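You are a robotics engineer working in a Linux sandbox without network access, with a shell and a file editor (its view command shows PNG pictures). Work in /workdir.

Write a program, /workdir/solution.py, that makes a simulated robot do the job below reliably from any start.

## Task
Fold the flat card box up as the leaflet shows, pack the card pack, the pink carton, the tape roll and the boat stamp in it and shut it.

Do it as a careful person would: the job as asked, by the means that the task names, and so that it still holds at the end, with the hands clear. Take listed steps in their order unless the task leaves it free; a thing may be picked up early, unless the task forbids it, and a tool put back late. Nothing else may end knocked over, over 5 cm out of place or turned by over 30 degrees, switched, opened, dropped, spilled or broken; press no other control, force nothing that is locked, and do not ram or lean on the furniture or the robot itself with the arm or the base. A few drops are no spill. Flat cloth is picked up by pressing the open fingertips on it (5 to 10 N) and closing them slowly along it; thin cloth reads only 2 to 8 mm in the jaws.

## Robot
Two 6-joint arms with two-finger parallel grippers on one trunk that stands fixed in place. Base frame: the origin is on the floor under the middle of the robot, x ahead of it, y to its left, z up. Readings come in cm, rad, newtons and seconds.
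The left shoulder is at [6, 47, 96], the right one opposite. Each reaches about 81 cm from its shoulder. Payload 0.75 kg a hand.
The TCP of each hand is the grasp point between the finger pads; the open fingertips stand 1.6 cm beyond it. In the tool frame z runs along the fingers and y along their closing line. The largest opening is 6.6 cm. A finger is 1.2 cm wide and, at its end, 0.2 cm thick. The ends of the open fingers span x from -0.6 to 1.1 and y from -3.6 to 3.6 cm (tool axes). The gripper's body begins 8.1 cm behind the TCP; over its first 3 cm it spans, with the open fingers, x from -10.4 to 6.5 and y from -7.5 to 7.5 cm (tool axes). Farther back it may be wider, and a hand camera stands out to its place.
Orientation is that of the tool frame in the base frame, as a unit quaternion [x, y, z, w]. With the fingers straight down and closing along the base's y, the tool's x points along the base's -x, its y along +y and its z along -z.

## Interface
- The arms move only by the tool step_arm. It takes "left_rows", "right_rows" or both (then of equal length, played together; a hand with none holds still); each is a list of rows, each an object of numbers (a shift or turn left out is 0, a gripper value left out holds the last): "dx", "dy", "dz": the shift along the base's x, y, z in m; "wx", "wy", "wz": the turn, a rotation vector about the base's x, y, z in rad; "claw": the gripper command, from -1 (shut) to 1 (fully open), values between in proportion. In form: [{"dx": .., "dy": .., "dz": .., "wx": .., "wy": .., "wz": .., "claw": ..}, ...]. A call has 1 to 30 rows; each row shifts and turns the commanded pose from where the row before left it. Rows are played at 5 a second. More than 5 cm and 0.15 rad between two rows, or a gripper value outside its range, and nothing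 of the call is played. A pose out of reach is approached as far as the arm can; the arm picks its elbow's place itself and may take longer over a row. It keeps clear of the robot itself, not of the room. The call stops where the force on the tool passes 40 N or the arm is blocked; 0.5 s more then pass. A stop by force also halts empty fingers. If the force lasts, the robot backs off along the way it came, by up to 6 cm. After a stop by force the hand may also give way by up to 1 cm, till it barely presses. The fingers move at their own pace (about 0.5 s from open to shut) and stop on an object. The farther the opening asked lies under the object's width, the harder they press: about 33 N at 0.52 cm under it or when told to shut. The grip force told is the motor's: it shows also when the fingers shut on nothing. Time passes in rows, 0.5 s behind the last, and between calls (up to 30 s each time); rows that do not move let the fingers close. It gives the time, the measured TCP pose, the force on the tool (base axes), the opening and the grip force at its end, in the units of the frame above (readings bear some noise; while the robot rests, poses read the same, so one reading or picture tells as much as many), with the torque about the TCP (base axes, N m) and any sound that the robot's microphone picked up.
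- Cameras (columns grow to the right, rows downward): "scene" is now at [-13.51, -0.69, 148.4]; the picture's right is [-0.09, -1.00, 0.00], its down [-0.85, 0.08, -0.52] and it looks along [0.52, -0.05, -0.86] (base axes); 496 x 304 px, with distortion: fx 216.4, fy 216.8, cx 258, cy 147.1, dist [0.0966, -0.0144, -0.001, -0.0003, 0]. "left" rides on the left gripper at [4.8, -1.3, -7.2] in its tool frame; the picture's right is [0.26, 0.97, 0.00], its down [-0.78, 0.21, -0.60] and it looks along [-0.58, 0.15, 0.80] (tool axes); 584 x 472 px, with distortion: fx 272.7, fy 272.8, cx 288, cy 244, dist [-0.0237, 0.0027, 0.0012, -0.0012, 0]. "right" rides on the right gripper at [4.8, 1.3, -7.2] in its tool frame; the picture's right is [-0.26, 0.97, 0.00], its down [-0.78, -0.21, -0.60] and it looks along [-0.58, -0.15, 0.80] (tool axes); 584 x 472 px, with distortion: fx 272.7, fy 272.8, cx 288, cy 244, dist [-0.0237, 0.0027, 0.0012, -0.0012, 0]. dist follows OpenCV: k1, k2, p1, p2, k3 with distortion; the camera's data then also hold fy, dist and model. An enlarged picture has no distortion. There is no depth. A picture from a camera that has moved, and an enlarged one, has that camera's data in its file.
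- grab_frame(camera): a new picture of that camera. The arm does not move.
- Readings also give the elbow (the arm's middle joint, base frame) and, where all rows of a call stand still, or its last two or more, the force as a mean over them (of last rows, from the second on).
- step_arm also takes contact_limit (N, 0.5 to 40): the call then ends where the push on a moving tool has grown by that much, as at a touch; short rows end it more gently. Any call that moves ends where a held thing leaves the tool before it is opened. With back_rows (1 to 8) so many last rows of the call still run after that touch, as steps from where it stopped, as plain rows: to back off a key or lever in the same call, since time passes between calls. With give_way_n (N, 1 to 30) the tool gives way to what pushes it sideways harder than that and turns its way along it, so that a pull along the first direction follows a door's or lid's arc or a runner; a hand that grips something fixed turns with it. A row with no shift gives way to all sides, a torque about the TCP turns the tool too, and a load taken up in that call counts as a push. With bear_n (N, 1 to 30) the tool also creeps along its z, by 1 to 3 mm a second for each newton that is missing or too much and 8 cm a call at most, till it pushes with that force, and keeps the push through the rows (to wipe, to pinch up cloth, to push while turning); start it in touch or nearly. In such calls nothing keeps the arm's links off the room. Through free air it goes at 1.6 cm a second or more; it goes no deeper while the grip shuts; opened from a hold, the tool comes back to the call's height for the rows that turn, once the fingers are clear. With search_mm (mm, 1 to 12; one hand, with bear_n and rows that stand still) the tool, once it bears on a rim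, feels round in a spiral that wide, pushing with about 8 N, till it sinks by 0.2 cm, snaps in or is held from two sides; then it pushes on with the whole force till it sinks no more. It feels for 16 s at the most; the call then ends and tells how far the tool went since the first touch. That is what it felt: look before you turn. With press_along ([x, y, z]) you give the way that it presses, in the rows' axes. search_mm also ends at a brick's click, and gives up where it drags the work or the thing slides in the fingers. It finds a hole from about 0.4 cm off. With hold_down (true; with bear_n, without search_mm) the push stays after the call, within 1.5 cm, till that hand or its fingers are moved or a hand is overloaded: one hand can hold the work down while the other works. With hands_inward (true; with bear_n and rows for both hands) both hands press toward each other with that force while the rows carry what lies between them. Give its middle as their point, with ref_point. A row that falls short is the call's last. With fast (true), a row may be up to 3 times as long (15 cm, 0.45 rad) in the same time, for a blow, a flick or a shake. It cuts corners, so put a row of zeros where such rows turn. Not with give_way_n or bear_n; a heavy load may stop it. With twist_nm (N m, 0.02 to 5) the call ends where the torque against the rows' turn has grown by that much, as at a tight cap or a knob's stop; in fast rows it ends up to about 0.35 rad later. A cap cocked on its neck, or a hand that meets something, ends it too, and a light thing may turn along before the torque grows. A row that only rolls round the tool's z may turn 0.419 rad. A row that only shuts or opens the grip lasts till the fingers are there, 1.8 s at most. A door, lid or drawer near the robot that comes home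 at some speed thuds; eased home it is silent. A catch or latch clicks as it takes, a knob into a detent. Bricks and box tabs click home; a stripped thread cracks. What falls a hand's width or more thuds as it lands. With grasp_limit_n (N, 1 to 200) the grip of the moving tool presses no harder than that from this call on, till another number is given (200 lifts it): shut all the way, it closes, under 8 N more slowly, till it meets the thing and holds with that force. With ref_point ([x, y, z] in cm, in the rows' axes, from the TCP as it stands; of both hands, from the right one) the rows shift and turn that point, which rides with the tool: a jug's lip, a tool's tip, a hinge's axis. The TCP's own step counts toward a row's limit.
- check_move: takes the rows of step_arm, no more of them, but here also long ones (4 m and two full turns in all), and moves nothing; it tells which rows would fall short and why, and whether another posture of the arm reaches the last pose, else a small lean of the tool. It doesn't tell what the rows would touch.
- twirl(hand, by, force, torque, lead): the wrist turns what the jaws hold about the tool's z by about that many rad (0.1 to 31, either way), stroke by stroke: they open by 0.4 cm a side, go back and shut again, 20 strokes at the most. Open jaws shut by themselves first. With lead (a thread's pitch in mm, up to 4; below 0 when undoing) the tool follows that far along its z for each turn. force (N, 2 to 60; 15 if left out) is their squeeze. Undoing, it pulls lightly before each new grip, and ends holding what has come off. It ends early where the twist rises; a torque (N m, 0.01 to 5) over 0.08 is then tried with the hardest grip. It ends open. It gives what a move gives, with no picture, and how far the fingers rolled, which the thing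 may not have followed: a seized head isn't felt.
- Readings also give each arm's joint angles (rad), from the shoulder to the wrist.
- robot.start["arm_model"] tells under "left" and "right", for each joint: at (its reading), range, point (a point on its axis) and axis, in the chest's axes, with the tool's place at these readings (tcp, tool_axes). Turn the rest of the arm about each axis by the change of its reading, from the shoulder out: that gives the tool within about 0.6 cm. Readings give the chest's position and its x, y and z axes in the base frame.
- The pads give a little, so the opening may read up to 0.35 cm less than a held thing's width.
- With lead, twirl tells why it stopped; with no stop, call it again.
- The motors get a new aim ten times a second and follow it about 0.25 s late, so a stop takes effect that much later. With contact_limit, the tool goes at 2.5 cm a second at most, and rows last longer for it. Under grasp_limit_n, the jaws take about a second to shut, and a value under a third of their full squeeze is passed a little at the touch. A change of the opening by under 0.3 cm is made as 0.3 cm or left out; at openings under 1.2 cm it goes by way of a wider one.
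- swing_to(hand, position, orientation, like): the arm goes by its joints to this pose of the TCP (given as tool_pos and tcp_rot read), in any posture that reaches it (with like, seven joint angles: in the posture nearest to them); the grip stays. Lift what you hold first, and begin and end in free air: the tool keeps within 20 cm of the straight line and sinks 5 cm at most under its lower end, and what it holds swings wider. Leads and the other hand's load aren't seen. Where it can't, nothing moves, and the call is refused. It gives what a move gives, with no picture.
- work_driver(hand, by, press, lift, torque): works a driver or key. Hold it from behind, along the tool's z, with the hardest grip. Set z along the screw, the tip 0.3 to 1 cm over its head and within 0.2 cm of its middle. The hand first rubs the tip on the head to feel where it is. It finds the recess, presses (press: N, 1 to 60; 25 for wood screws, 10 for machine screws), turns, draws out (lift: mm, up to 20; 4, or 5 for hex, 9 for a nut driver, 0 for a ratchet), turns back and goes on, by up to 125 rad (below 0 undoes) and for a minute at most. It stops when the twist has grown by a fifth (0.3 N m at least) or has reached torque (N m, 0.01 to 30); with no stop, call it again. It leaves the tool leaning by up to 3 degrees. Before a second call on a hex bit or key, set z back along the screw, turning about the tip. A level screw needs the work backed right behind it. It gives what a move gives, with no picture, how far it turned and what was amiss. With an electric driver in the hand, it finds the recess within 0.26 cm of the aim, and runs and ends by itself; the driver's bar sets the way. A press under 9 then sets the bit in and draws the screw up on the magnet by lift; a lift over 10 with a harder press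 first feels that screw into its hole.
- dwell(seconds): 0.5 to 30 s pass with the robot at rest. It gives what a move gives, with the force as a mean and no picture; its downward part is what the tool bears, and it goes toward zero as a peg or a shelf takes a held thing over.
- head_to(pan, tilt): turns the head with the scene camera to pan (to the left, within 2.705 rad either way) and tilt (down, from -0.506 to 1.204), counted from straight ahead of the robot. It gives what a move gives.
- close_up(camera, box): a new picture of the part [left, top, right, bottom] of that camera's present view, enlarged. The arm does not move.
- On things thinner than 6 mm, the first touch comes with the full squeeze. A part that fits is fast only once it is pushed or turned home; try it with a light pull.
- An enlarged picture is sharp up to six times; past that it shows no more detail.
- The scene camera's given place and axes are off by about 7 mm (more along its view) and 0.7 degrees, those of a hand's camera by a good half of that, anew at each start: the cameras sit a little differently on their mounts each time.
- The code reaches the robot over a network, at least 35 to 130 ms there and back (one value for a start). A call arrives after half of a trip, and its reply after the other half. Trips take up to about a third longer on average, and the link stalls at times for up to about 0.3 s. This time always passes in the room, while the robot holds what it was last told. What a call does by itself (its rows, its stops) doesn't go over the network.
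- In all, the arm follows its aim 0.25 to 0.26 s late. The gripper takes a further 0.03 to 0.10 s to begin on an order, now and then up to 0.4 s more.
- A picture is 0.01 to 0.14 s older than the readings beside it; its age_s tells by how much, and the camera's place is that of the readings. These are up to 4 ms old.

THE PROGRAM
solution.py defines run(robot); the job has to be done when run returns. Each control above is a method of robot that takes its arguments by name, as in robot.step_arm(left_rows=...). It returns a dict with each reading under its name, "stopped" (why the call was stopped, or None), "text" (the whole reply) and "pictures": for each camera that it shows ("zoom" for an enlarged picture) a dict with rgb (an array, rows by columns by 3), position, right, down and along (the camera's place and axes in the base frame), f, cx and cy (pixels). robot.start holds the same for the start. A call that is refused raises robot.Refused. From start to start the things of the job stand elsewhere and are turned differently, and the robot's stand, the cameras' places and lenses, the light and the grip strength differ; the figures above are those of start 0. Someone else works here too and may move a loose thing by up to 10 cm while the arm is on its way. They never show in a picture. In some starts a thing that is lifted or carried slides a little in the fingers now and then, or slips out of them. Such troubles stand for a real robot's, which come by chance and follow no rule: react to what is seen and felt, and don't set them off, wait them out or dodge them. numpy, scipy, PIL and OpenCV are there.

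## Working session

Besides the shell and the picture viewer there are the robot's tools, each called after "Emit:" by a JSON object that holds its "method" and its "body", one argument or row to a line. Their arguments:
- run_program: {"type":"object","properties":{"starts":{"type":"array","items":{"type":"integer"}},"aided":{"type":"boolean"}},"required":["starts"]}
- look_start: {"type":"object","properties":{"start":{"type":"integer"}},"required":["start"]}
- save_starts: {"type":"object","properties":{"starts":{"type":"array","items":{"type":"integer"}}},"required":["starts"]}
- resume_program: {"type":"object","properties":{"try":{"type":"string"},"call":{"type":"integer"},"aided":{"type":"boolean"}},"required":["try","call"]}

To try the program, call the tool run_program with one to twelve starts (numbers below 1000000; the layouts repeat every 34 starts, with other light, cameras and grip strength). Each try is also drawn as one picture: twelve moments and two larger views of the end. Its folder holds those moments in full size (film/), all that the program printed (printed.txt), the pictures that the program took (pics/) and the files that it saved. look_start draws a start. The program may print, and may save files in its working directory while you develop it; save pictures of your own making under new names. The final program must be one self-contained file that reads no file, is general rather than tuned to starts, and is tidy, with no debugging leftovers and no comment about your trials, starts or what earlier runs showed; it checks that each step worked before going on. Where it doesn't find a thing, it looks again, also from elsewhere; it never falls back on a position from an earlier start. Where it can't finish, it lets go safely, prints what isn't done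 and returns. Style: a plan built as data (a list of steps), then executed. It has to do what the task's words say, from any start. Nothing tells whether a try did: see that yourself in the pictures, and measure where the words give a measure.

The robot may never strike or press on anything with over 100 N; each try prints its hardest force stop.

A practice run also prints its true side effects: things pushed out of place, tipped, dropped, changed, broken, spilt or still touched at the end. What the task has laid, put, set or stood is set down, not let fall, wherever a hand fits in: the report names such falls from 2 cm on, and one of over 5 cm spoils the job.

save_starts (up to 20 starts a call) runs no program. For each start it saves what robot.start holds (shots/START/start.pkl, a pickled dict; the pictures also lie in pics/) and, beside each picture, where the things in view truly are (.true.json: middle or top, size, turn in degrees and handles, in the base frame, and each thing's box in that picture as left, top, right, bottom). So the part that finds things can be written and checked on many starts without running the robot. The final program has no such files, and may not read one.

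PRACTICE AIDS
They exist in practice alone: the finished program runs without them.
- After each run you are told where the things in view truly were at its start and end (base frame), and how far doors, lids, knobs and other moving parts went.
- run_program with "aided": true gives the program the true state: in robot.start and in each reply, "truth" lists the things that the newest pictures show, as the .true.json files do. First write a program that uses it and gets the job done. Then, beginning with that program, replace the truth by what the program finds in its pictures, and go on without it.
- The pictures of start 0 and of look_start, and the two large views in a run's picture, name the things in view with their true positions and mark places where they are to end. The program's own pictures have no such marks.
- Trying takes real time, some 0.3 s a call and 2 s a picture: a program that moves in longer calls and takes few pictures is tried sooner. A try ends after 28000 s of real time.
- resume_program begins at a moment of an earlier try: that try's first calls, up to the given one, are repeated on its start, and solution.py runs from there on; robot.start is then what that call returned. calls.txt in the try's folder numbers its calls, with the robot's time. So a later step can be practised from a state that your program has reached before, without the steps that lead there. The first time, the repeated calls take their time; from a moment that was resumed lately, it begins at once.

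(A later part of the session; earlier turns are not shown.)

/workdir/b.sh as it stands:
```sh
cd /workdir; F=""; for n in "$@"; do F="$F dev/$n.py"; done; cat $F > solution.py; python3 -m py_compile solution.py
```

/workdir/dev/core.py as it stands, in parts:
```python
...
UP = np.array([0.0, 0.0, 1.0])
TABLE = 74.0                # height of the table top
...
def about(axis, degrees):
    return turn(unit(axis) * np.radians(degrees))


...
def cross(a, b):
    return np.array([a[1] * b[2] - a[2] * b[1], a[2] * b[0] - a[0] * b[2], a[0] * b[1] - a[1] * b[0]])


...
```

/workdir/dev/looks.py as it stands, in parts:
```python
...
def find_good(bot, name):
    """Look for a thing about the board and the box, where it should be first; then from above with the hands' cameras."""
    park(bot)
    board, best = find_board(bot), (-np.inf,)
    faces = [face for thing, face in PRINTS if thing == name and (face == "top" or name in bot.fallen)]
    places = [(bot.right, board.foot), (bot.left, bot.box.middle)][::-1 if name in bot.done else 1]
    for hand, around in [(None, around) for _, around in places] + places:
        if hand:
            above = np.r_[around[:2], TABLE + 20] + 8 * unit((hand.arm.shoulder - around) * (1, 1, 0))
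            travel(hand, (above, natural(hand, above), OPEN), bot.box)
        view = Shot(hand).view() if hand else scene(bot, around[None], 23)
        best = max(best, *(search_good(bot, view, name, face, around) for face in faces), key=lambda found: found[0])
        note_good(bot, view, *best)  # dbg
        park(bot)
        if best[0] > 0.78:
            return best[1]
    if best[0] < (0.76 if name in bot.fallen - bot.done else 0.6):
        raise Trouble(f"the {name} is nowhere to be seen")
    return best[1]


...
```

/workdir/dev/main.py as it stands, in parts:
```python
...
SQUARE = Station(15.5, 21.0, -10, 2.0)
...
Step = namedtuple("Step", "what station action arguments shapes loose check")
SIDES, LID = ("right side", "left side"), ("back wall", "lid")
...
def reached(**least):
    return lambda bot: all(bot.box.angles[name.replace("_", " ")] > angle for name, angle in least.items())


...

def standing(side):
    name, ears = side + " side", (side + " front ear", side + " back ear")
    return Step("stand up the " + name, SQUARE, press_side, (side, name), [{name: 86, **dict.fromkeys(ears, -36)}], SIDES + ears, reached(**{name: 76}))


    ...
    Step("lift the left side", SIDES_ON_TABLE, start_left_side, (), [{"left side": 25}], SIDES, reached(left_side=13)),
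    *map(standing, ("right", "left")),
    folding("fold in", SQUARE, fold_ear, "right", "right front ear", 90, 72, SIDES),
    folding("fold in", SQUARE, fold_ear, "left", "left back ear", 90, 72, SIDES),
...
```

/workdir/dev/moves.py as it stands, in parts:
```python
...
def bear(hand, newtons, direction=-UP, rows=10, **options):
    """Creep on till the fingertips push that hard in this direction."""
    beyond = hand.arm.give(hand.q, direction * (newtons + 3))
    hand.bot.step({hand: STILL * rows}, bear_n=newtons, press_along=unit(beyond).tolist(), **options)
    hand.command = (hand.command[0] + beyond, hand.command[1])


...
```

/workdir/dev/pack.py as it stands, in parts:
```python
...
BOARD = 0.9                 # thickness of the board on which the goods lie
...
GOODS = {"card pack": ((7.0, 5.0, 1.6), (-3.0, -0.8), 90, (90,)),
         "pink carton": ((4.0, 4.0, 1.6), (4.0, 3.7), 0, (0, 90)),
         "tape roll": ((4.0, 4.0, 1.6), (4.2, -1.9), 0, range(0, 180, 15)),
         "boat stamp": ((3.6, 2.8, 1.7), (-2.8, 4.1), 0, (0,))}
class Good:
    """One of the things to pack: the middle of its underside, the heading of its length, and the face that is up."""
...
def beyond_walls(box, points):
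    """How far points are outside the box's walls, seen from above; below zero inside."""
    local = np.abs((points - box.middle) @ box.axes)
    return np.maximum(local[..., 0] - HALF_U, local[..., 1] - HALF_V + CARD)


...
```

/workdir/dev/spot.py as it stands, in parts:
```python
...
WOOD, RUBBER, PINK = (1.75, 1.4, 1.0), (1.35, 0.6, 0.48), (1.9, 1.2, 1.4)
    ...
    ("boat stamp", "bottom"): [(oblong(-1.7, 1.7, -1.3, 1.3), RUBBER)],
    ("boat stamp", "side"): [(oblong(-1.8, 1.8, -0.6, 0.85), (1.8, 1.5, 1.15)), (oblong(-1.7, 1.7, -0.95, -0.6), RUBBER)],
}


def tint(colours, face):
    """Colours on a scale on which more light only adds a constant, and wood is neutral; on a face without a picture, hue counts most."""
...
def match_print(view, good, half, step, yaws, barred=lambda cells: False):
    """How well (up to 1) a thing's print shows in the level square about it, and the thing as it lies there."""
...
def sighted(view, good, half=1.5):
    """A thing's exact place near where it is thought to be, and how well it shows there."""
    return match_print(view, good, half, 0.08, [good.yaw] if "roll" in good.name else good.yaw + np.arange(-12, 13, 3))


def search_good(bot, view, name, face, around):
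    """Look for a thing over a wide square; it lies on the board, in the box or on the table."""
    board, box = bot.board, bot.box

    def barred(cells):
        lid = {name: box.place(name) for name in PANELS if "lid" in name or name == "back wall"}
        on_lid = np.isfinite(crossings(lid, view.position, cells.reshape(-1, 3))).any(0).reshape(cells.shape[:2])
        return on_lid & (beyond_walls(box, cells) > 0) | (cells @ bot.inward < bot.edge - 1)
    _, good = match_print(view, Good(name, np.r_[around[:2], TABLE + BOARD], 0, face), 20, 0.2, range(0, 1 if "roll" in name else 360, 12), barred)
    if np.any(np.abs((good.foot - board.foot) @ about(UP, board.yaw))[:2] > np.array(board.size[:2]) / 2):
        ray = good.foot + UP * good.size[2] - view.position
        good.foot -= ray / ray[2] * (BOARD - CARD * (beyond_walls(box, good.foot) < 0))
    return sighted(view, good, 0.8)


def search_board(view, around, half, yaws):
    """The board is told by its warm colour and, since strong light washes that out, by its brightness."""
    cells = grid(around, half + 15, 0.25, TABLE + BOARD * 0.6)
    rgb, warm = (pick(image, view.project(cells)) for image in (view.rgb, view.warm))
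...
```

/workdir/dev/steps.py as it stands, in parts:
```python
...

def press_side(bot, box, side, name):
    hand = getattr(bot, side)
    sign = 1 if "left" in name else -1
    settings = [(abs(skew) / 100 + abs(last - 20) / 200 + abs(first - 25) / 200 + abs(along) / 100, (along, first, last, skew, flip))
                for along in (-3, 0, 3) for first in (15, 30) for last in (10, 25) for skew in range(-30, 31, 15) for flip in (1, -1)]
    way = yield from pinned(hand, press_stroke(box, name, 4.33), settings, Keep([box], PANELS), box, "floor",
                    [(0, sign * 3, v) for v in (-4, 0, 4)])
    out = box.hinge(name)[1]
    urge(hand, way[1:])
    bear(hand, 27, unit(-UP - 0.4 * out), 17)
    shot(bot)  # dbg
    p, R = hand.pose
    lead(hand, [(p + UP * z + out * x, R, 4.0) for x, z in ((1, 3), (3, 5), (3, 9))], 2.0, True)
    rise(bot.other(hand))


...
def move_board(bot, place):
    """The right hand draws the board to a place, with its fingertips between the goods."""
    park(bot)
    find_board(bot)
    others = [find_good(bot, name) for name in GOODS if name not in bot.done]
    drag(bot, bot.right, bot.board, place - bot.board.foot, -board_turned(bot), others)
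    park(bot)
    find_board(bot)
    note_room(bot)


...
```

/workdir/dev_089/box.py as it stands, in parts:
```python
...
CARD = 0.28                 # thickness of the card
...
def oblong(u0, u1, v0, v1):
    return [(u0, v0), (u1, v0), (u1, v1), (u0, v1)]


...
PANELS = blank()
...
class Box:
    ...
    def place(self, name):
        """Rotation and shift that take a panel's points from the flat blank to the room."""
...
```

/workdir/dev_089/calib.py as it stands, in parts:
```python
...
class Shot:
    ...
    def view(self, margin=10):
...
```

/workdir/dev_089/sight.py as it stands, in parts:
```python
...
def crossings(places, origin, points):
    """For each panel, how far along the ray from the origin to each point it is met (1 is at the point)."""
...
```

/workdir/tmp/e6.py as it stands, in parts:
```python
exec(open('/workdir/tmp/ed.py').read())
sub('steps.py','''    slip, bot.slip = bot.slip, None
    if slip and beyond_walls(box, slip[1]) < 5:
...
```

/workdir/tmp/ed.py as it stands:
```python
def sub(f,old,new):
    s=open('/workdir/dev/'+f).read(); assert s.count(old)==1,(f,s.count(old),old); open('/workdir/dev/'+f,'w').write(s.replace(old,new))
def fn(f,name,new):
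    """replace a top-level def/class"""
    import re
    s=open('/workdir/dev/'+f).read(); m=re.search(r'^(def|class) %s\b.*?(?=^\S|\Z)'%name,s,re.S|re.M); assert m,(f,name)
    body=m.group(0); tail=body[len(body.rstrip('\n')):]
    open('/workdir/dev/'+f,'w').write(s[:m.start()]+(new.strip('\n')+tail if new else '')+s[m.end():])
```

```bash
cd /workdir; cp -r dev dev_090; cat bx.sh bf.sh dev/l.py; cat > tmp/e1.py <<'E'
exec(open('/workdir/tmp/ed.py').read())
sub('spot','''    ("boat stamp", "side"): [(oblong(-1.8, 1.8, -0.6, 0.85), (1.8, 1.5, 1.15)), (oblong(-1.7, 1.7, -0.95, -0.6), RUBBER)],
}
''','''    ("boat stamp", "side"): [(oblong(-1.8, 1.8, -0.6, 0.85), (1.8, 1.5, 1.15)), (oblong(-1.7, 1.7, -0.95, -0.6), RUBBER)],
}
# how well these drawings match a thing that is in plain view
LIKENESS = {"card pack": 0.97, "pink carton": 0.85, "tape roll": 0.84, "boat stamp": 0.95}
''')
fn('spot','search_good','''def search_good(bot, view, name, face, around):
    """Look for a thing over a wide square; it lies on the board, in the box or on the table."""
    board, box = bot.board, bot.box

    def off_board(points):
        return (np.abs((points - board.foot) @ about(UP, board.yaw))[..., :2] > np.array(board.size[:2]) / 2).any(-1)

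    def barred(cells):
        lid = {name: box.place(name) for name in PANELS if "lid" in name or name == "back wall"}
        on_lid = np.isfinite(crossings(lid, view.position, cells.reshape(-1, 3))).any(0).reshape(cells.shape[:2])
        off_table = (cells @ bot.inward < bot.edge - 1) | (cells @ cross(bot.inward, UP) > bot.wall)
        return on_lid & (beyond_walls(box, cells) > 0) | off_table & off_board(cells)
    _, good = match_print(view, Good(name, np.r_[around[:2], TABLE + BOARD], 0, face), 20, 0.2, range(0, 1 if "roll" in name else 360, 12), barred)
    if off_board(good.foot):
        ray = good.foot + UP * good.size[2] - view.position
        good.foot -= ray / ray[2] * (BOARD - CARD * (beyond_walls(box, good.foot) < 0))
    return sighted(view, good, 0.8)
''')
sub('looks','if best[0] > 0.78:','if best[0] > 0.9 * LIKENESS[name]:')
sub('looks','if best[0] < (0.76 if name in bot.fallen - bot.done else 0.6):','if best[0] < (0.87 if name in bot.fallen - bot.done else 0.71) * LIKENESS[name]:')
sub('steps','''    others = [find_good(bot, name) for name in GOODS if name not in bot.done]
''','''    others = []
    for name in GOODS:
        if name not in bot.done:
            with suppress(Trouble):
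                others.append(find_good(bot, name))
''')
sub('steps','bear(hand, 27, unit','bear(hand, 23, unit')
E
cat tmp/ed.py; python3 tmp/e1.py; diff -r dev dev_090 | grep -c '^[<>]'
```

```text
cd /workdir; ./b.sh core box sight calib room pack spot plan fold moves looks steps main dbg "$@"
cd /workdir; for n in head core box sight calib room pack spot plan fold moves looks steps main; do cat dev/$n.py; done | grep -v '# dbg$' > solution.py; python3 -m py_compile solution.py
python3 - <<'P'
import ast,re,collections,builtins
src=open('/workdir/solution.py').read(); t=ast.parse(src)
loads=collections.Counter(); stores=set()
for n in ast.walk(t):
    if isinstance(n,ast.Name): (loads.update([n.id]) if isinstance(n.ctx,ast.Load) else stores.add(n.id))
    elif isinstance(n,ast.Attribute): (loads.update([n.attr]) if isinstance(n.ctx,ast.Load) else stores.add(n.attr))
    elif isinstance(n,(ast.FunctionDef,ast.ClassDef)): stores.add(n.name)
    elif isinstance(n,ast.arg): stores.add(n.arg)
    elif isinstance(n,ast.alias): stores.add(n.asname or n.name)
    elif isinstance(n,ast.ExceptHandler) and n.name: stores.add(n.name)
print('unused',sorted(s for s in stores if not loads[s]))
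print('undefined',sorted({n.id for n in ast.walk(t) if isinstance(n,ast.Name) and n.id not in stores and not hasattr(builtins,n.id)}))
for f in ast.walk(t):
    if isinstance(f,ast.FunctionDef):
        L={n.id for n in ast.walk(f) if isinstance(n,ast.Name) and isinstance(n.ctx,ast.Load)}
        S={n.id for n in ast.walk(f) if isinstance(n,ast.Name) and isinstance(n.ctx,ast.Store)}|{a.arg for a in f.args.args}
        if S-L-{'_','self'}: print(f.name,S-L-{'_'})
print(len(src.split('\n')),'lines, longest',max(map(len,src.split('\n'))))
P
LAST=1
def sub(f,old,new):
    s=open('/workdir/dev/'+f).read(); assert s.count(old)==1,(f,s.count(old),old); open('/workdir/dev/'+f,'w').write(s.replace(old,new))
def fn(f,name,new):
    """replace a top-level def/class"""
    import re
    s=open('/workdir/dev/'+f).read(); m=re.search(r'^(def|class) %s\b.*?(?=^\S|\Z)'%name,s,re.S|re.M); assert m,(f,name)
    body=m.group(0); tail=body[len(body.rstrip('\n')):]
    open('/workdir/dev/'+f,'w').write(s[:m.start()]+(new.strip('\n')+tail if new else '')+s[m.end():])
0Traceback (most recent call last):
  File "/workdir/tmp/e1.py", line 2, in <module>
    sub('spot','''    ("boat stamp", "side"): [(oblong(-1.8, 1.8, -0.6, 0.85), (1.8, 1.5, 1.15)), (oblong(-1.7, 1.7, -0.95, -0.6), RUBBER)],
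    ~~~^^^^^^^^^^^^^^^^^^^^^^^^^^^^^^^^^^^^^^^^^^^^^^^^^^^^^^^^^^^^^^^^^^^^^^^^^^^^^^^^^^^^^^^^^^^^^^^^^^^^^^^^^^^^^^^^^^^^^^^^^^^^^^^^^^^^^
    }
    ^
    ...<3 lines>...
    LIKENESS = {"card pack": 0.97, "pink carton": 0.85, "tape roll": 0.84, "boat stamp": 0.95}
    ^^^^^^^^^^^^^^^^^^^^^^^^^^^^^^^^^^^^^^^^^^^^^^^^^^^^^^^^^^^^^^^^^^^^^^^^^^^^^^^^^^^^^^^^^^
    ''')
    ^^^^
  File "<string>", line 2, in sub
FileNotFoundError: [Errno 2] No such file or directory: '/workdir/dev/spot'
```

```bash
cd /workdir; sed -i -E "s/^(sub|fn)\('([a-z]+)',/\1('\2.py',/" tmp/e1.py; python3 tmp/e1.py; diff -r dev dev_090 | grep -c '^[<>]'; echo LAST=4 > dev/l.py; ./bx.sh l
```

```text
22
```

Emit:
{"method": "run_program", "body": {
  "starts": [171,173,175,178,180,181],
  "aided": true
}}

```text
start 171: the program ran to its end; ended at 520 s after 256 calls; force stops 0; side effects: none; picture: runs/091_start171/film.png
truly, at the start (base frame, cm): flat card box middle [37.4, 11.7, 74.1], turned -44.0 degrees; card pack middle [59.2, -4.0, 75.7], turned -43.0 degrees; flat card box inside top [37.5, 11.8, 74.3], turned -44.0 degrees; pink carton middle [65.4, -10.5, 75.7], turned -54.0 degrees; tape roll middle [52.0, -10.2, 75.7], turned 133.0 degrees; boat stamp middle [57.8, -16.4, 75.7], turned -37.0 degrees; flat card box front wall middle [31.3, 5.4, 74.1], turned to -0.0 degrees (shut 90.0, open 0.0); flat card box wall top middle [29.5, 3.6, 74.1], turned to -0.0 degrees (shut 90.0, open 0.0); flat card box left side middle [29.7, 19.3, 74.1], turned to 0.0 degrees (shut 90.0, open 0.0); flat card box left front ear middle [23.4, 12.8, 74.1], turned to -0.0 degrees (shut 90.0, open 0.0); flat card box inner wall middle [27.8, 1.9, 74.1], turned to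 0.0 degrees (shut 90.0, open 0.0); flat card box back wall middle [43.6, 18.0, 74.1], turned to -0.0 degrees (shut 90.0, open 0.0); flat card box right front ear middle [38.8, -2.3, 74.1], turned to -0.0 degrees (shut 90.0, open 0.0); flat card box right side middle [45.2, 4.2, 74.1], turned to 0.0 degrees (shut 90.0, open 0.0); flat card box left back ear middle [35.8, 25.5, 74.1], turned to 0.0 degrees (shut 90.0, open 0.0); flat card box right back ear middle [51.3, 10.5, 74.1], turned to 0.0 degrees (shut 90.0, open 0.0)
truly, at the end (base frame, cm): flat card box middle [34.6, 7.1, 74.2], turned -55.0 degrees; card pack middle [60.6, -7.8, 75.7], turned -43.0 degrees; flat card box inside top [34.7, 7.2, 74.3], turned -55.0 degrees; pink carton middle [66.7, -14.4, 75.7], turned -54.0 degrees; tape roll middle [53.3, -13.9, 75.7], turned 133.0 degrees; boat stamp middle [59.1, -20.2, 75.7], turned -37.0 degrees; flat card box left back ear middle [35.5, 20.3, 76.2], turned to -37.5 degrees (shut 90.0, open 0.0); flat card box left lid wing middle [43.3, 25.1, 74.2], turned to 1.4 degrees (shut 90.0, open 0.0); flat card box left side middle [29.6, 14.4, 76.3], turned to 86.3 degrees (shut 90.0, open 0.0); flat card box left front ear middle [21.7, 10.9, 76.2], turned to -37.5 degrees (shut 90.0, open 0.0); flat card box right front ear middle [33.6, -6.2, 76.2], turned to -38.8 degrees (shut 90.0, open 0.0); striped hand towel middle [29.0, 66.1, 75.7], its own corners [[32.5, 55.5, 74.3], [21.1, 64.1, 74.1], [29.4, 71.5, 79.1], [36.8, 68.2, 74.1]], 36% lying open; flat card box back wall middle [41.8, 12.2, 74.2], turned to -0.0 degrees (shut 90.0, open 0.0); flat card box lid middle [48.7, 16.9, 74.1], turned to 0.0 degrees (shut 90.0, open 0.0); flat card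 box lid flap middle [55.1, 21.4, 74.2], turned to 0.3 degrees (shut 90.0, open 0.0); flat card box inner wall middle [23.3, -0.7, 74.2], turned to -0.6 degrees (shut 90.0, open 0.0)
truly, parts that move: flat card box front wall turns from 90 (shut) to 0 (open) degrees: -0 at the start, -4.1 to 0.6 on the way, 0.5 at the end; flat card box wall top turns from 90 (shut) to 0 (open) degrees: -0 at the start, -2.4 to -0 on the way, -0.4 at the end; flat card box left side turns from 90 (shut) to 0 (open) degrees: 0 at the start, -0.1 to 161 on the way, 86.3 at the end; flat card box left front ear turns from 90 (shut) to 0 (open) degrees: -0 at the start, -78.5 to 0.2 on the way, -37.5 at the end; flat card box inner wall turns from 90 (shut) to 0 (open) degrees: 0 at the start, -1.2 to 0 on the way, -0.6 at the end; flat card box back wall turns from 90 (shut) to 0 (open) degrees: -0 at the start, -0 to 7.7 on the way, -0 at the end; flat card box right front ear turns from 90 (shut) to 0 (open) degrees: -0 at the start, -78.9 to 1.7 on the way, -38.8 at the end; flat card box right side turns from 90 (shut) to 0 (open) degrees: 0 at the start, 0 to 161.2 on the way, 87.4 at the end
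Letting go: dev stop.
Letting go: dev stop.
Not done: fold in the right front ear; fold in the left back ear; fold in the left front ear; fold in the right back ear; square up the left side; crease the front wall's top; lift the front wall; stand up the front wall; roll the front wall and lock its tabs; raise the back wall; bend the left lid wing; bend the right lid wing; crease the left lid wing; crease the right lid wing; bend the lid flap; draw the board with the goods nearer; pack the card pack; pack the pink carton; pack the tape roll; pack the boat stamp; set the goods clear of the lid; shut the lid; press the lid home; push the box off the board's place; put the board back

start 173: the program ran to its end; ended at 568 s after 275 calls; force stops 0; side effects: none; picture: runs/091_start173/film.png
truly, at the start (base frame, cm): flat card box middle [37.2, 11.5, 74.1], turned -45.0 degrees; card pack middle [58.1, -3.0, 75.7], turned -45.0 degrees; flat card box inside top [37.3, 11.6, 74.3], turned -45.0 degrees; pink carton middle [64.0, -9.8, 75.7], turned -56.0 degrees; tape roll middle [50.6, -8.8, 75.7], turned 131.0 degrees; boat stamp middle [56.2, -15.3, 75.7], turned -39.0 degrees; flat card box right front ear middle [38.5, -2.6, 74.1], turned to -0.0 degrees (shut 90.0, open 0.0); flat card box inner wall middle [27.5, 1.7, 74.1], turned to 0.0 degrees (shut 90.0, open 0.0); flat card box wall top middle [29.2, 3.5, 74.1], turned to -0.0 degrees (shut 90.0, open 0.0); flat card box left front ear middle [23.2, 12.7, 74.1], turned to -0.0 degrees (shut 90.0, open 0.0); flat card box front wall middle [31.0, 5.2, 74.1], turned to -0.0 degrees (shut 90.0, open 0.0); flat card box left side middle [29.6, 19.1, 74.1], turned to 0.0 degrees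 (shut 90.0, open 0.0); flat card box right side middle [44.9, 3.8, 74.1], turned to 0.0 degrees (shut 90.0, open 0.0); goods board middle [56.6, -8.9, 74.4], turned -49.0 degrees; flat card box left back ear middle [35.8, 25.3, 74.1], turned to 0.0 degrees (shut 90.0, open 0.0); flat card box back wall middle [43.5, 17.7, 74.1], turned to -0.0 degrees (shut 90.0, open 0.0)
truly, at the end (base frame, cm): flat card box middle [35.3, 6.9, 74.1], turned -54.0 degrees; card pack middle [60.7, -7.4, 75.7], turned -47.0 degrees; flat card box inside top [35.4, 7.0, 74.3], turned -54.0 degrees; pink carton middle [66.4, -14.4, 75.7], turned -58.0 degrees; tape roll middle [53.0, -12.9, 75.7], turned 129.0 degrees; boat stamp middle [58.4, -19.6, 75.7], turned -41.0 degrees; flat card box left back ear middle [36.0, 20.0, 76.2], turned to -36.8 degrees (shut 90.0, open 0.0); flat card box left lid wing middle [43.6, 25.0, 74.2], turned to 1.4 degrees (shut 90.0, open 0.0); flat card box left side middle [30.1, 14.0, 76.3], turned to 85.7 degrees (shut 90.0, open 0.0); flat card box left front ear middle [22.3, 10.3, 76.2], turned to -36.8 degrees (shut 90.0, open 0.0); flat card box right front ear middle [34.6, -6.7, 76.0], turned to -37.9 degrees (shut 90.0, open 0.0); striped hand towel middle [29.0, 66.1, 75.7], its own corners [[32.5, 55.5, 74.3], [21.1, 64.1, 74.1], [29.4, 71.5, 79.1], [36.8, 68.2, 74.1]], 36% lying open; flat card box back wall middle [42.4, 12.0, 74.1], turned to 0.0 degrees (shut 90.0, open 0.0); flat card box lid middle [49.1, 16.9, 74.2], turned to -0.0 degrees (shut 90.0, open 0.0); card box leaflet middle [63.6, 41.8, 87.3], turned -51.0 degrees; flat card box lid flap middle [55.5, 21.5, 74.2], turned to 0.1 degrees (shut 90.0, open 0.0)
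truly, parts that move: flat card box right front ear turns from 90 (shut) to 0 (open) degrees: -0 at the start, -78.9 to 2.6 on the way, -37.9 at the end; flat card box inner wall turns from 90 (shut) to 0 (open) degrees: 0 at the start, -1.3 to 0.3 on the way, 0.3 at the end; flat card box wall top turns from 90 (shut) to 0 (open) degrees: -0 at the start, -1.1 to -0 on the way, -0.2 at the end; flat card box left front ear turns from 90 (shut) to 0 (open) degrees: -0 at the start, -77.3 to 0.1 on the way, -36.8 at the end; flat card box front wall turns from 90 (shut) to 0 (open) degrees: -0 at the start, -3.2 to 0.5 on the way, 0.1 at the end; flat card box left side turns from 90 (shut) to 0 (open) degrees: 0 at the start, -0.1 to 160.6 on the way, 85.7 at the end; flat card box right side turns from 90 (shut) to 0 (open) degrees: 0 at the start, 0 to 161.3 on the way, 82 at the end; flat card box left back ear turns from 90 (shut) to 0 (open) degrees: 0 at the start, -77.3 to 1.5 on the way, -36.8 at the end
Letting go: dev stop.
Letting go: dev stop.
Not done: fold in the right front ear; fold in the left back ear; fold in the left front ear; fold in the right back ear; square up the left side; crease the front wall's top; lift the front wall; stand up the front wall; roll the front wall and lock its tabs; raise the back wall; bend the left lid wing; bend the right lid wing; crease the left lid wing; crease the right lid wing; bend the lid flap; draw the board with the goods nearer; pack the card pack; pack the pink carton; pack the tape roll; pack the boat stamp; set the goods clear of the lid; shut the lid; press the lid home; push the box off the board's place; put the board back

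start 175: the program ran to its end; ended at 521 s after 250 calls; force stops 0; side effects: none; picture: runs/091_start175/film.png
truly, at the start (base frame, cm): flat card box middle [37.8, 10.8, 74.1], turned -38.0 degrees; card pack middle [57.1, -4.1, 75.7], turned -25.0 degrees; flat card box inside top [37.9, 10.9, 74.3], turned -38.0 degrees; pink carton middle [65.0, -8.5, 75.7], turned -36.0 degrees; tape roll middle [52.1, -12.2, 75.7], turned 151.0 degrees; boat stamp middle [59.5, -16.3, 75.7], turned -19.0 degrees; flat card box left side middle [29.2, 17.4, 74.1], turned to 0.0 degrees (shut 90.0, open 0.0); flat card box front wall middle [32.4, 3.8, 74.1], turned to -0.0 degrees (shut 90.0, open 0.0); flat card box left front ear middle [23.7, 10.3, 74.1], turned to -0.0 degrees (shut 90.0, open 0.0); flat card box wall top middle [30.8, 1.9, 74.1], turned to -0.0 degrees (shut 90.0, open 0.0); flat card box back wall middle [43.2, 17.8, 74.1], turned to -0.0 degrees (shut 90.0, open 0.0); flat card box left back ear middle [34.6, 24.3, 74.1], turned to 0.0 degrees (shut 90.0, open 0.0); flat card box inner wall middle [29.3, -0.1, 74.1], turned to 0.0 degrees (shut 90.0, open 0.0); flat card box right side middle [46.3, 4.2, 74.1], turned to 0.0 degrees (shut 90.0, open 0.0); flat card box right front ear middle [40.8, -2.9, 74.1], turned to -0.0 degrees (shut 90.0, open 0.0); flat card box right back ear middle [51.7, 11.1, 74.1], turned to 0.0 degrees (shut 90.0, open 0.0)
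truly, at the end (base frame, cm): flat card box middle [35.0, 7.2, 74.1], turned -55.0 degrees; card pack middle [57.6, -5.4, 75.7], turned -23.0 degrees; flat card box inside top [35.2, 7.3, 74.3], turned -55.0 degrees; pink carton middle [65.7, -9.5, 75.7], turned -34.0 degrees; tape roll middle [52.9, -13.7, 75.7], turned 153.0 degrees; boat stamp middle [60.5, -17.5, 75.7], turned -17.0 degrees; flat card box left back ear middle [35.9, 20.3, 76.2], turned to -37.5 degrees (shut 90.0, open 0.0); flat card box left lid wing middle [43.7, 25.2, 74.2], turned to 1.4 degrees (shut 90.0, open 0.0); flat card box left side middle [30.0, 14.4, 76.3], turned to 86.4 degrees (shut 90.0, open 0.0); flat card box left front ear middle [22.1, 10.9, 76.2], turned to -37.5 degrees (shut 90.0, open 0.0); flat card box right front ear middle [34.0, -6.2, 76.2], turned to -38.2 degrees (shut 90.0, open 0.0); flat card box back wall middle [42.3, 12.2, 74.2], turned to 0.1 degrees (shut 90.0, open 0.0); striped hand towel middle [29.0, 66.1, 75.7], its own corners [[32.5, 55.5, 74.3], [21.1, 64.1, 74.1], [29.4, 71.5, 79.1], [36.8, 68.2, 74.1]], 36% lying open; flat card box lid middle [49.1, 17.0, 74.2], turned to -0.2 degrees (shut 90.0, open 0.0); flat card box lid flap middle [55.5, 21.4, 74.2], turned to 0.1 degrees (shut 90.0, open 0.0); card box leaflet middle [65.5, 38.2, 87.3], turned -44.0 degrees
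truly, parts that move: flat card box left side turns from 90 (shut) to 0 (open) degrees: 0 at the start, -0.1 to 160.9 on the way, 86.4 at the end; flat card box front wall turns from 90 (shut) to 0 (open) degrees: -0 at the start, -2.6 to 0.6 on the way, 0.5 at the end; flat card box left front ear turns from 90 (shut) to 0 (open) degrees: -0 at the start, -78.3 to 0.3 on the way, -37.5 at the end; flat card box wall top turns from 90 (shut) to 0 (open) degrees: -0 at the start, -0.9 to -0 on the way, -0.5 at the end; flat card box back wall turns from 90 (shut) to 0 (open) degrees: -0 at the start, -0 to 7.9 on the way, 0.1 at the end; flat card box left back ear turns from 90 (shut) to 0 (open) degrees: 0 at the start, -78.3 to 1.4 on the way, -37.5 at the end; flat card box inner wall turns from 90 (shut) to 0 (open) degrees: 0 at the start, -1.2 to 0 on the way, -0.6 at the end; flat card box right side turns from 90 (shut) to 0 (open) degrees: 0 at the start, 0 to 161.2 on the way, 86.7 at the end
Letting go: dev stop.
Letting go: dev stop.
Not done: fold in the right front ear; fold in the left back ear; fold in the left front ear; fold in the right back ear; square up the left side; crease the front wall's top; lift the front wall; stand up the front wall; roll the front wall and lock its tabs; raise the back wall; bend the left lid wing; bend the right lid wing; crease the left lid wing; crease the right lid wing; bend the lid flap; draw the board with the goods nearer; pack the card pack; pack the pink carton; pack the tape roll; pack the boat stamp; set the goods clear of the lid; shut the lid; press the lid home; push the box off the board's place; put the board back

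start 178: the program ran to its end; ended at 508 s after 240 calls; force stops 0; side effects: order board was pushed out of place; picture: runs/091_start178/film.png
truly, at the start (base frame, cm): flat card box middle [36.8, 10.5, 74.1], turned -38.0 degrees; card pack middle [58.7, -2.2, 75.7], turned -54.0 degrees; flat card box inside top [36.9, 10.6, 74.3], turned -38.0 degrees; pink carton middle [63.5, -9.8, 75.7], turned -65.0 degrees; tape roll middle [50.4, -6.8, 75.7], turned 122.0 degrees; boat stamp middle [54.9, -14.0, 75.7], turned -48.0 degrees; flat card box right front ear middle [39.7, -3.3, 74.1], turned to -0.0 degrees (shut 90.0, open 0.0); flat card box inner wall middle [28.3, -0.4, 74.1], turned to 0.0 degrees (shut 90.0, open 0.0); flat card box wall top middle [29.8, 1.5, 74.1], turned to -0.0 degrees (shut 90.0, open 0.0); goods board middle [56.3, -7.8, 74.4], turned -58.0 degrees; flat card box front wall middle [31.3, 3.5, 74.1], turned to -0.0 degrees (shut 90.0, open 0.0); flat card box right side middle [45.3, 3.8, 74.1], turned to 0.0 degrees (shut 90.0, open 0.0); flat card box left front ear middle [22.7, 10.0, 74.1], turned to -0.0 degrees (shut 90.0, open 0.0); flat card box left side middle [28.2, 17.1, 74.1], turned to 0.0 degrees (shut 90.0, open 0.0); flat card box left back ear middle [33.6, 24.0, 74.1], turned to 0.0 degrees (shut 90.0, open 0.0); flat card box back wall middle [42.2, 17.4, 74.1], turned to -0.0 degrees (shut 90.0, open 0.0)
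truly, at the end (base frame, cm): flat card box middle [35.2, 7.0, 74.1], turned -56.0 degrees; card pack middle [63.2, -8.7, 75.7], turned -53.0 degrees; flat card box inside top [35.3, 7.1, 74.3], turned -56.0 degrees; pink carton middle [68.1, -16.3, 75.7], turned -64.0 degrees; tape roll middle [55.0, -13.5, 75.7], turned 123.0 degrees; boat stamp middle [59.7, -20.6, 75.7], turned -47.0 degrees; flat card box left back ear middle [36.2, 20.1, 76.2], turned to -37.6 degrees (shut 90.0, open 0.0); flat card box left lid wing middle [44.0, 24.9, 74.2], turned to 1.4 degrees (shut 90.0, open 0.0); flat card box left side middle [30.2, 14.2, 76.3], turned to 86.2 degrees (shut 90.0, open 0.0); flat card box left front ear middle [22.3, 10.8, 76.2], turned to -37.6 degrees (shut 90.0, open 0.0); flat card box right front ear middle [34.1, -6.4, 76.2], turned to -38.3 degrees (shut 90.0, open 0.0); striped hand towel middle [29.0, 66.1, 75.7], its own corners [[32.5, 55.5, 74.3], [21.1, 64.1, 74.1], [29.4, 71.5, 79.1], [36.8, 68.2, 74.1]], 36% lying open; flat card box back wall middle [42.5, 12.0, 74.2], turned to 0.1 degrees (shut 90.0, open 0.0); flat card box lid middle [49.3, 16.7, 74.2], turned to -0.2 degrees (shut 90.0, open 0.0); flat card box lid flap middle [55.8, 21.1, 74.2], turned to 0.3 degrees (shut 90.0, open 0.0); flat card box inner wall middle [23.8, -0.8, 74.2], turned to -0.5 degrees (shut 90.0, open 0.0)
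truly, parts that move: flat card box right front ear turns from 90 (shut) to 0 (open) degrees: -0 at the start, -78.8 to 1.4 on the way, -38.3 at the end; flat card box inner wall turns from 90 (shut) to 0 (open) degrees: 0 at the start, -1.4 to 0 on the way, -0.5 at the end; flat card box wall top turns from 90 (shut) to 0 (open) degrees: -0 at the start, -1.2 to -0 on the way, -0.4 at the end; flat card box front wall turns from 90 (shut) to 0 (open) degrees: -0 at the start, -2.5 to 0.5 on the way, 0.4 at the end; flat card box right side turns from 90 (shut) to 0 (open) degrees: 0 at the start, 0 to 161.4 on the way, 86.9 at the end; flat card box left front ear turns from 90 (shut) to 0 (open) degrees: -0 at the start, -78.6 to 0.1 on the way, -37.6 at the end; flat card box left side turns from 90 (shut) to 0 (open) degrees: 0 at the start, -0.1 to 161 on the way, 86.2 at the end; flat card box left back ear turns from 90 (shut) to 0 (open) degrees: 0 at the start, -78.6 to 1.2 on the way, -37.6 at the end
Letting go: dev stop.
Letting go: dev stop.
Not done: fold in the right front ear; fold in the left back ear; fold in the left front ear; fold in the right back ear; square up the left side; crease the front wall's top; lift the front wall; stand up the front wall; roll the front wall and lock its tabs; raise the back wall; bend the left lid wing; bend the right lid wing; crease the left lid wing; crease the right lid wing; bend the lid flap; draw the board with the goods nearer; pack the card pack; pack the pink carton; pack the tape roll; pack the boat stamp; set the goods clear of the lid; shut the lid; press the lid home; push the box off the board's place; put the board back

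start 180: the program ran to its end; ended at 532 s after 262 calls; force stops 0; side effects: order board was pushed out of place; picture: runs/091_start180/film.png
truly, at the start (base frame, cm): flat card box middle [29.2, 25.7, 74.1], turned -50.0 degrees; card pack middle [51.8, 7.4, 75.7], turned -57.0 degrees; flat card box inside top [29.3, 25.8, 74.3], turned -50.0 degrees; pink carton middle [56.2, -0.4, 75.7], turned -68.0 degrees; tape roll middle [43.2, 3.2, 75.7], turned 119.0 degrees; boat stamp middle [47.4, -4.2, 75.7], turned -51.0 degrees; flat card box right side middle [36.2, 17.4, 74.1], turned to 0.0 degrees (shut 90.0, open 0.0); flat card box right back ear middle [42.8, 23.1, 74.1], turned to 0.0 degrees (shut 90.0, open 0.0); flat card box back wall middle [35.9, 31.3, 74.1], turned to -0.0 degrees (shut 90.0, open 0.0); goods board middle [49.1, 1.9, 74.4], turned -61.0 degrees; flat card box right front ear middle [29.2, 11.6, 74.1], turned to -0.0 degrees (shut 90.0, open 0.0); flat card box front wall middle [22.4, 20.0, 74.1], turned to -0.0 degrees (shut 90.0, open 0.0); flat card box right lid wing middle [48.8, 29.4, 74.1], turned to 0.0 degrees (shut 90.0, open 0.0); flat card box wall top middle [20.5, 18.4, 74.1], turned to -0.0 degrees (shut 90.0, open 0.0); flat card box lid middle [42.3, 36.7, 74.1], turned to -0.0 degrees (shut 90.0, open 0.0); flat card box inner wall middle [18.7, 16.8, 74.1], turned to 0.0 degrees (shut 90.0, open 0.0)
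truly, at the end (base frame, cm): flat card box middle [38.7, 10.6, 74.1], turned -55.0 degrees; card pack middle [56.4, -10.6, 75.7], turned -69.0 degrees; flat card box inside top [38.9, 10.7, 74.3], turned -55.0 degrees; pink carton middle [59.1, -19.1, 75.7], turned -80.0 degrees; tape roll middle [47.2, -13.0, 75.7], turned 107.0 degrees; boat stamp middle [49.7, -21.1, 75.7], turned -63.0 degrees; flat card box left back ear middle [39.6, 23.7, 76.2], turned to -38.0 degrees (shut 90.0, open 0.0); flat card box left side middle [33.7, 17.8, 76.3], turned to 86.4 degrees (shut 90.0, open 0.0); flat card box left lid wing middle [47.4, 28.6, 74.2], turned to 1.4 degrees (shut 90.0, open 0.0); flat card box left front ear middle [25.8, 14.4, 76.2], turned to -38.0 degrees (shut 90.0, open 0.0); flat card box back wall middle [46.0, 15.6, 74.2], turned to 0.1 degrees (shut 90.0, open 0.0); card box leaflet middle [56.0, 57.0, 87.3], turned -56.0 degrees; flat card box lid middle [52.8, 20.4, 74.2], turned to -0.2 degrees (shut 90.0, open 0.0); goods board middle [52.7, -15.5, 74.4], turned -73.0 degrees; flat card box right front ear middle [37.7, -2.8, 76.2], turned to -36.9 degrees (shut 90.0, open 0.0); flat card box front wall middle [31.5, 5.6, 74.2], turned to 0.2 degrees (shut 90.0, open 0.0)
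truly, parts that move: flat card box right side turns from 90 (shut) to 0 (open) degrees: 0 at the start, 0 to 160.9 on the way, 87 at the end; flat card box right back ear turns from 90 (shut) to 0 (open) degrees: 0 at the start, -78.5 to 0.2 on the way, -38.1 at the end; flat card box back wall turns from 90 (shut) to 0 (open) degrees: -0 at the start, -0.1 to 8 on the way, 0.1 at the end; flat card box right front ear turns from 90 (shut) to 0 (open) degrees: -0 at the start, -74.3 to 0.5 on the way, -36.9 at the end; flat card box front wall turns from 90 (shut) to 0 (open) degrees: -0 at the start, -0 to 0.2 on the way, 0.2 at the end; flat card box right lid wing turns from 90 (shut) to 0 (open) degrees: 0 at the start, 0 to 0.3 on the way, 0.3 at the end; flat card box wall top turns from 90 (shut) to 0 (open) degrees: -0 at the start, -0 to -0 on the way, -0 at the end; flat card box lid turns from 90 (shut) to 0 (open) degrees: -0 at the start, -0.2 to 4.5 on the way, -0.2 at the end
Letting go: dev stop.
Letting go: dev stop.
Not done: fold in the right front ear; fold in the left back ear; fold in the left front ear; fold in the right back ear; square up the left side; crease the front wall's top; lift the front wall; stand up the front wall; roll the front wall and lock its tabs; raise the back wall; bend the left lid wing; bend the right lid wing; crease the left lid wing; crease the right lid wing; bend the lid flap; draw the board with the goods nearer; pack the card pack; pack the pink carton; pack the tape roll; pack the boat stamp; set the goods clear of the lid; shut the lid; press the lid home; push the box off the board's place; put the board back

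start 181: the program ran to its end; ended at 511 s after 243 calls; force stops 0; side effects: none; picture: runs/091_start181/film.png
truly, at the start (base frame, cm): flat card box middle [35.0, 13.1, 74.1], turned -50.0 degrees; card pack middle [57.0, -2.3, 75.7], turned -39.0 degrees; flat card box inside top [35.1, 13.2, 74.3], turned -50.0 degrees; pink carton middle [63.5, -8.5, 75.7], turned -50.0 degrees; tape roll middle [50.1, -8.9, 75.7], turned 137.0 degrees; boat stamp middle [56.3, -14.7, 75.7], turned -33.0 degrees; flat card box front wall middle [28.3, 7.4, 74.1], turned to -0.0 degrees (shut 90.0, open 0.0); flat card box left side middle [28.1, 21.4, 74.1], turned to 0.0 degrees (shut 90.0, open 0.0); flat card box wall top middle [26.3, 5.8, 74.1], turned to -0.0 degrees (shut 90.0, open 0.0); flat card box back wall middle [41.8, 18.8, 74.1], turned to -0.0 degrees (shut 90.0, open 0.0); flat card box right front ear middle [35.0, -1.0, 74.1], turned to -0.0 degrees (shut 90.0, open 0.0); flat card box left front ear middle [21.2, 15.5, 74.1], turned to -0.0 degrees (shut 90.0, open 0.0); flat card box inner wall middle [24.5, 4.2, 74.1], turned to 0.0 degrees (shut 90.0, open 0.0); flat card box right side middle [42.0, 4.8, 74.1], turned to 0.0 degrees (shut 90.0, open 0.0); flat card box left back ear middle [34.8, 27.0, 74.1], turned to 0.0 degrees (shut 90.0, open 0.0); goods board middle [56.1, -8.4, 74.4], turned -43.0 degrees
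truly, at the end (base frame, cm): flat card box middle [35.4, 5.9, 74.2], turned -55.0 degrees; card pack middle [59.2, -5.4, 75.7], turned -40.0 degrees; flat card box inside top [35.5, 6.0, 74.3], turned -55.0 degrees; pink carton middle [65.7, -11.7, 75.7], turned -51.0 degrees; tape roll middle [52.2, -11.9, 75.7], turned 136.0 degrees; boat stamp middle [58.4, -17.9, 75.7], turned -35.0 degrees; flat card box left back ear middle [36.4, 19.1, 76.2], turned to -37.7 degrees (shut 90.0, open 0.0); flat card box left lid wing middle [44.2, 23.9, 74.2], turned to 1.4 degrees (shut 90.0, open 0.0); flat card box left side middle [30.4, 13.2, 76.3], turned to 86.4 degrees (shut 90.0, open 0.0); flat card box right front ear middle [34.4, -7.5, 76.2], turned to -38.6 degrees (shut 90.0, open 0.0); flat card box left front ear middle [22.5, 9.7, 76.2], turned to -37.6 degrees (shut 90.0, open 0.0); striped hand towel middle [29.0, 66.1, 75.7], its own corners [[32.5, 55.5, 74.3], [21.1, 64.1, 74.1], [29.4, 71.5, 79.1], [36.8, 68.2, 74.1]], 36% lying open; flat card box back wall middle [42.7, 10.9, 74.2], turned to 0.0 degrees (shut 90.0, open 0.0); flat card box lid middle [49.5, 15.6, 74.2], turned to -0.0 degrees (shut 90.0, open 0.0); card box leaflet middle [63.8, 44.0, 87.3], turned -47.0 degrees; flat card box inner wall middle [24.1, -1.9, 74.2], turned to -0.5 degrees (shut 90.0, open 0.0)
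truly, parts that move: flat card box front wall turns from 90 (shut) to 0 (open) degrees: -0 at the start, -3.9 to 0.5 on the way, 0.4 at the end; flat card box left side turns from 90 (shut) to 0 (open) degrees: 0 at the start, -0.1 to 161 on the way, 86.4 at the end; flat card box wall top turns from 90 (shut) to 0 (open) degrees: -0 at the start, -1.3 to -0 on the way, -0.4 at the end; flat card box back wall turns from 90 (shut) to 0 (open) degrees: -0 at the start, -0 to 8 on the way, 0 at the end; flat card box right front ear turns from 90 (shut) to 0 (open) degrees: -0 at the start, -78.8 to 1.5 on the way, -38.6 at the end; flat card box left front ear turns from 90 (shut) to 0 (open) degrees: -0 at the start, -78.6 to 0.1 on the way, -37.6 at the end; flat card box inner wall turns from 90 (shut) to 0 (open) degrees: 0 at the start, -1.4 to 0 on the way, -0.5 at the end; flat card box right side turns from 90 (shut) to 0 (open) degrees: 0 at the start, 0 to 161.4 on the way, 86.9 at the end
Letting go: dev stop.
Letting go: dev stop.
Not done: fold in the right front ear; fold in the left back ear; fold in the left front ear; fold in the right back ear; square up the left side; crease the front wall's top; lift the front wall; stand up the front wall; roll the front wall and lock its tabs; raise the back wall; bend the left lid wing; bend the right lid wing; crease the left lid wing; crease the right lid wing; bend the lid flap; draw the board with the goods nearer; pack the card pack; pack the pink carton; pack the tape roll; pack the boat stamp; set the goods clear of the lid; shut the lid; press the lid home; push the box off the board's place; put the board back
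```

```bash
cd /workdir; cat > tmp/e2.py <<'E'
exec(open('/workdir/tmp/ed.py').read())
sub('steps.py','bear(hand, 23, unit','bear(hand, newtons, unit')
sub('steps.py','def press_side(bot, box, side, name):\n','def press_side(bot, box, side, name, newtons):\n    """Lay a side over onto the floor and bear on it, so that it springs back no farther than upright."""\n')
sub('main.py','def standing(side):','def standing(side, newtons):')
sub('main.py','''    return Step("stand up the " + name, SQUARE, press_side, (side, name), [{name: 86, **dict.fromkeys(ears, -36)}], SIDES + ears, reached(**{name: 76}))''',
'''    return Step("stand up the " + name, SQUARE, press_side, (side, name, newtons), [{name: 86, **dict.fromkeys(ears, -36)}],
                SIDES + ears, reached(**{name: 76}))''')
sub('main.py','''    *map(standing, ("right", "left")),
''','''    standing("right", 27),
    standing("left", 25),
''')
E
python3 tmp/e2.py; ./bf.sh; cp solution.py tmp/solution_092.py; rm -rf dev_092; cp -r dev dev_092; grep -n "dbg\|log(\|pickle\|open(" solution.py
```

```text
unused ['_', '__init__', 'run']
undefined []
2526 lines, longest 165
407:        self.shade = np.log(red + 0.03 * light)
945:    scaled = np.log((colours + 0.2) / np.add(WOOD, 0.2))
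```

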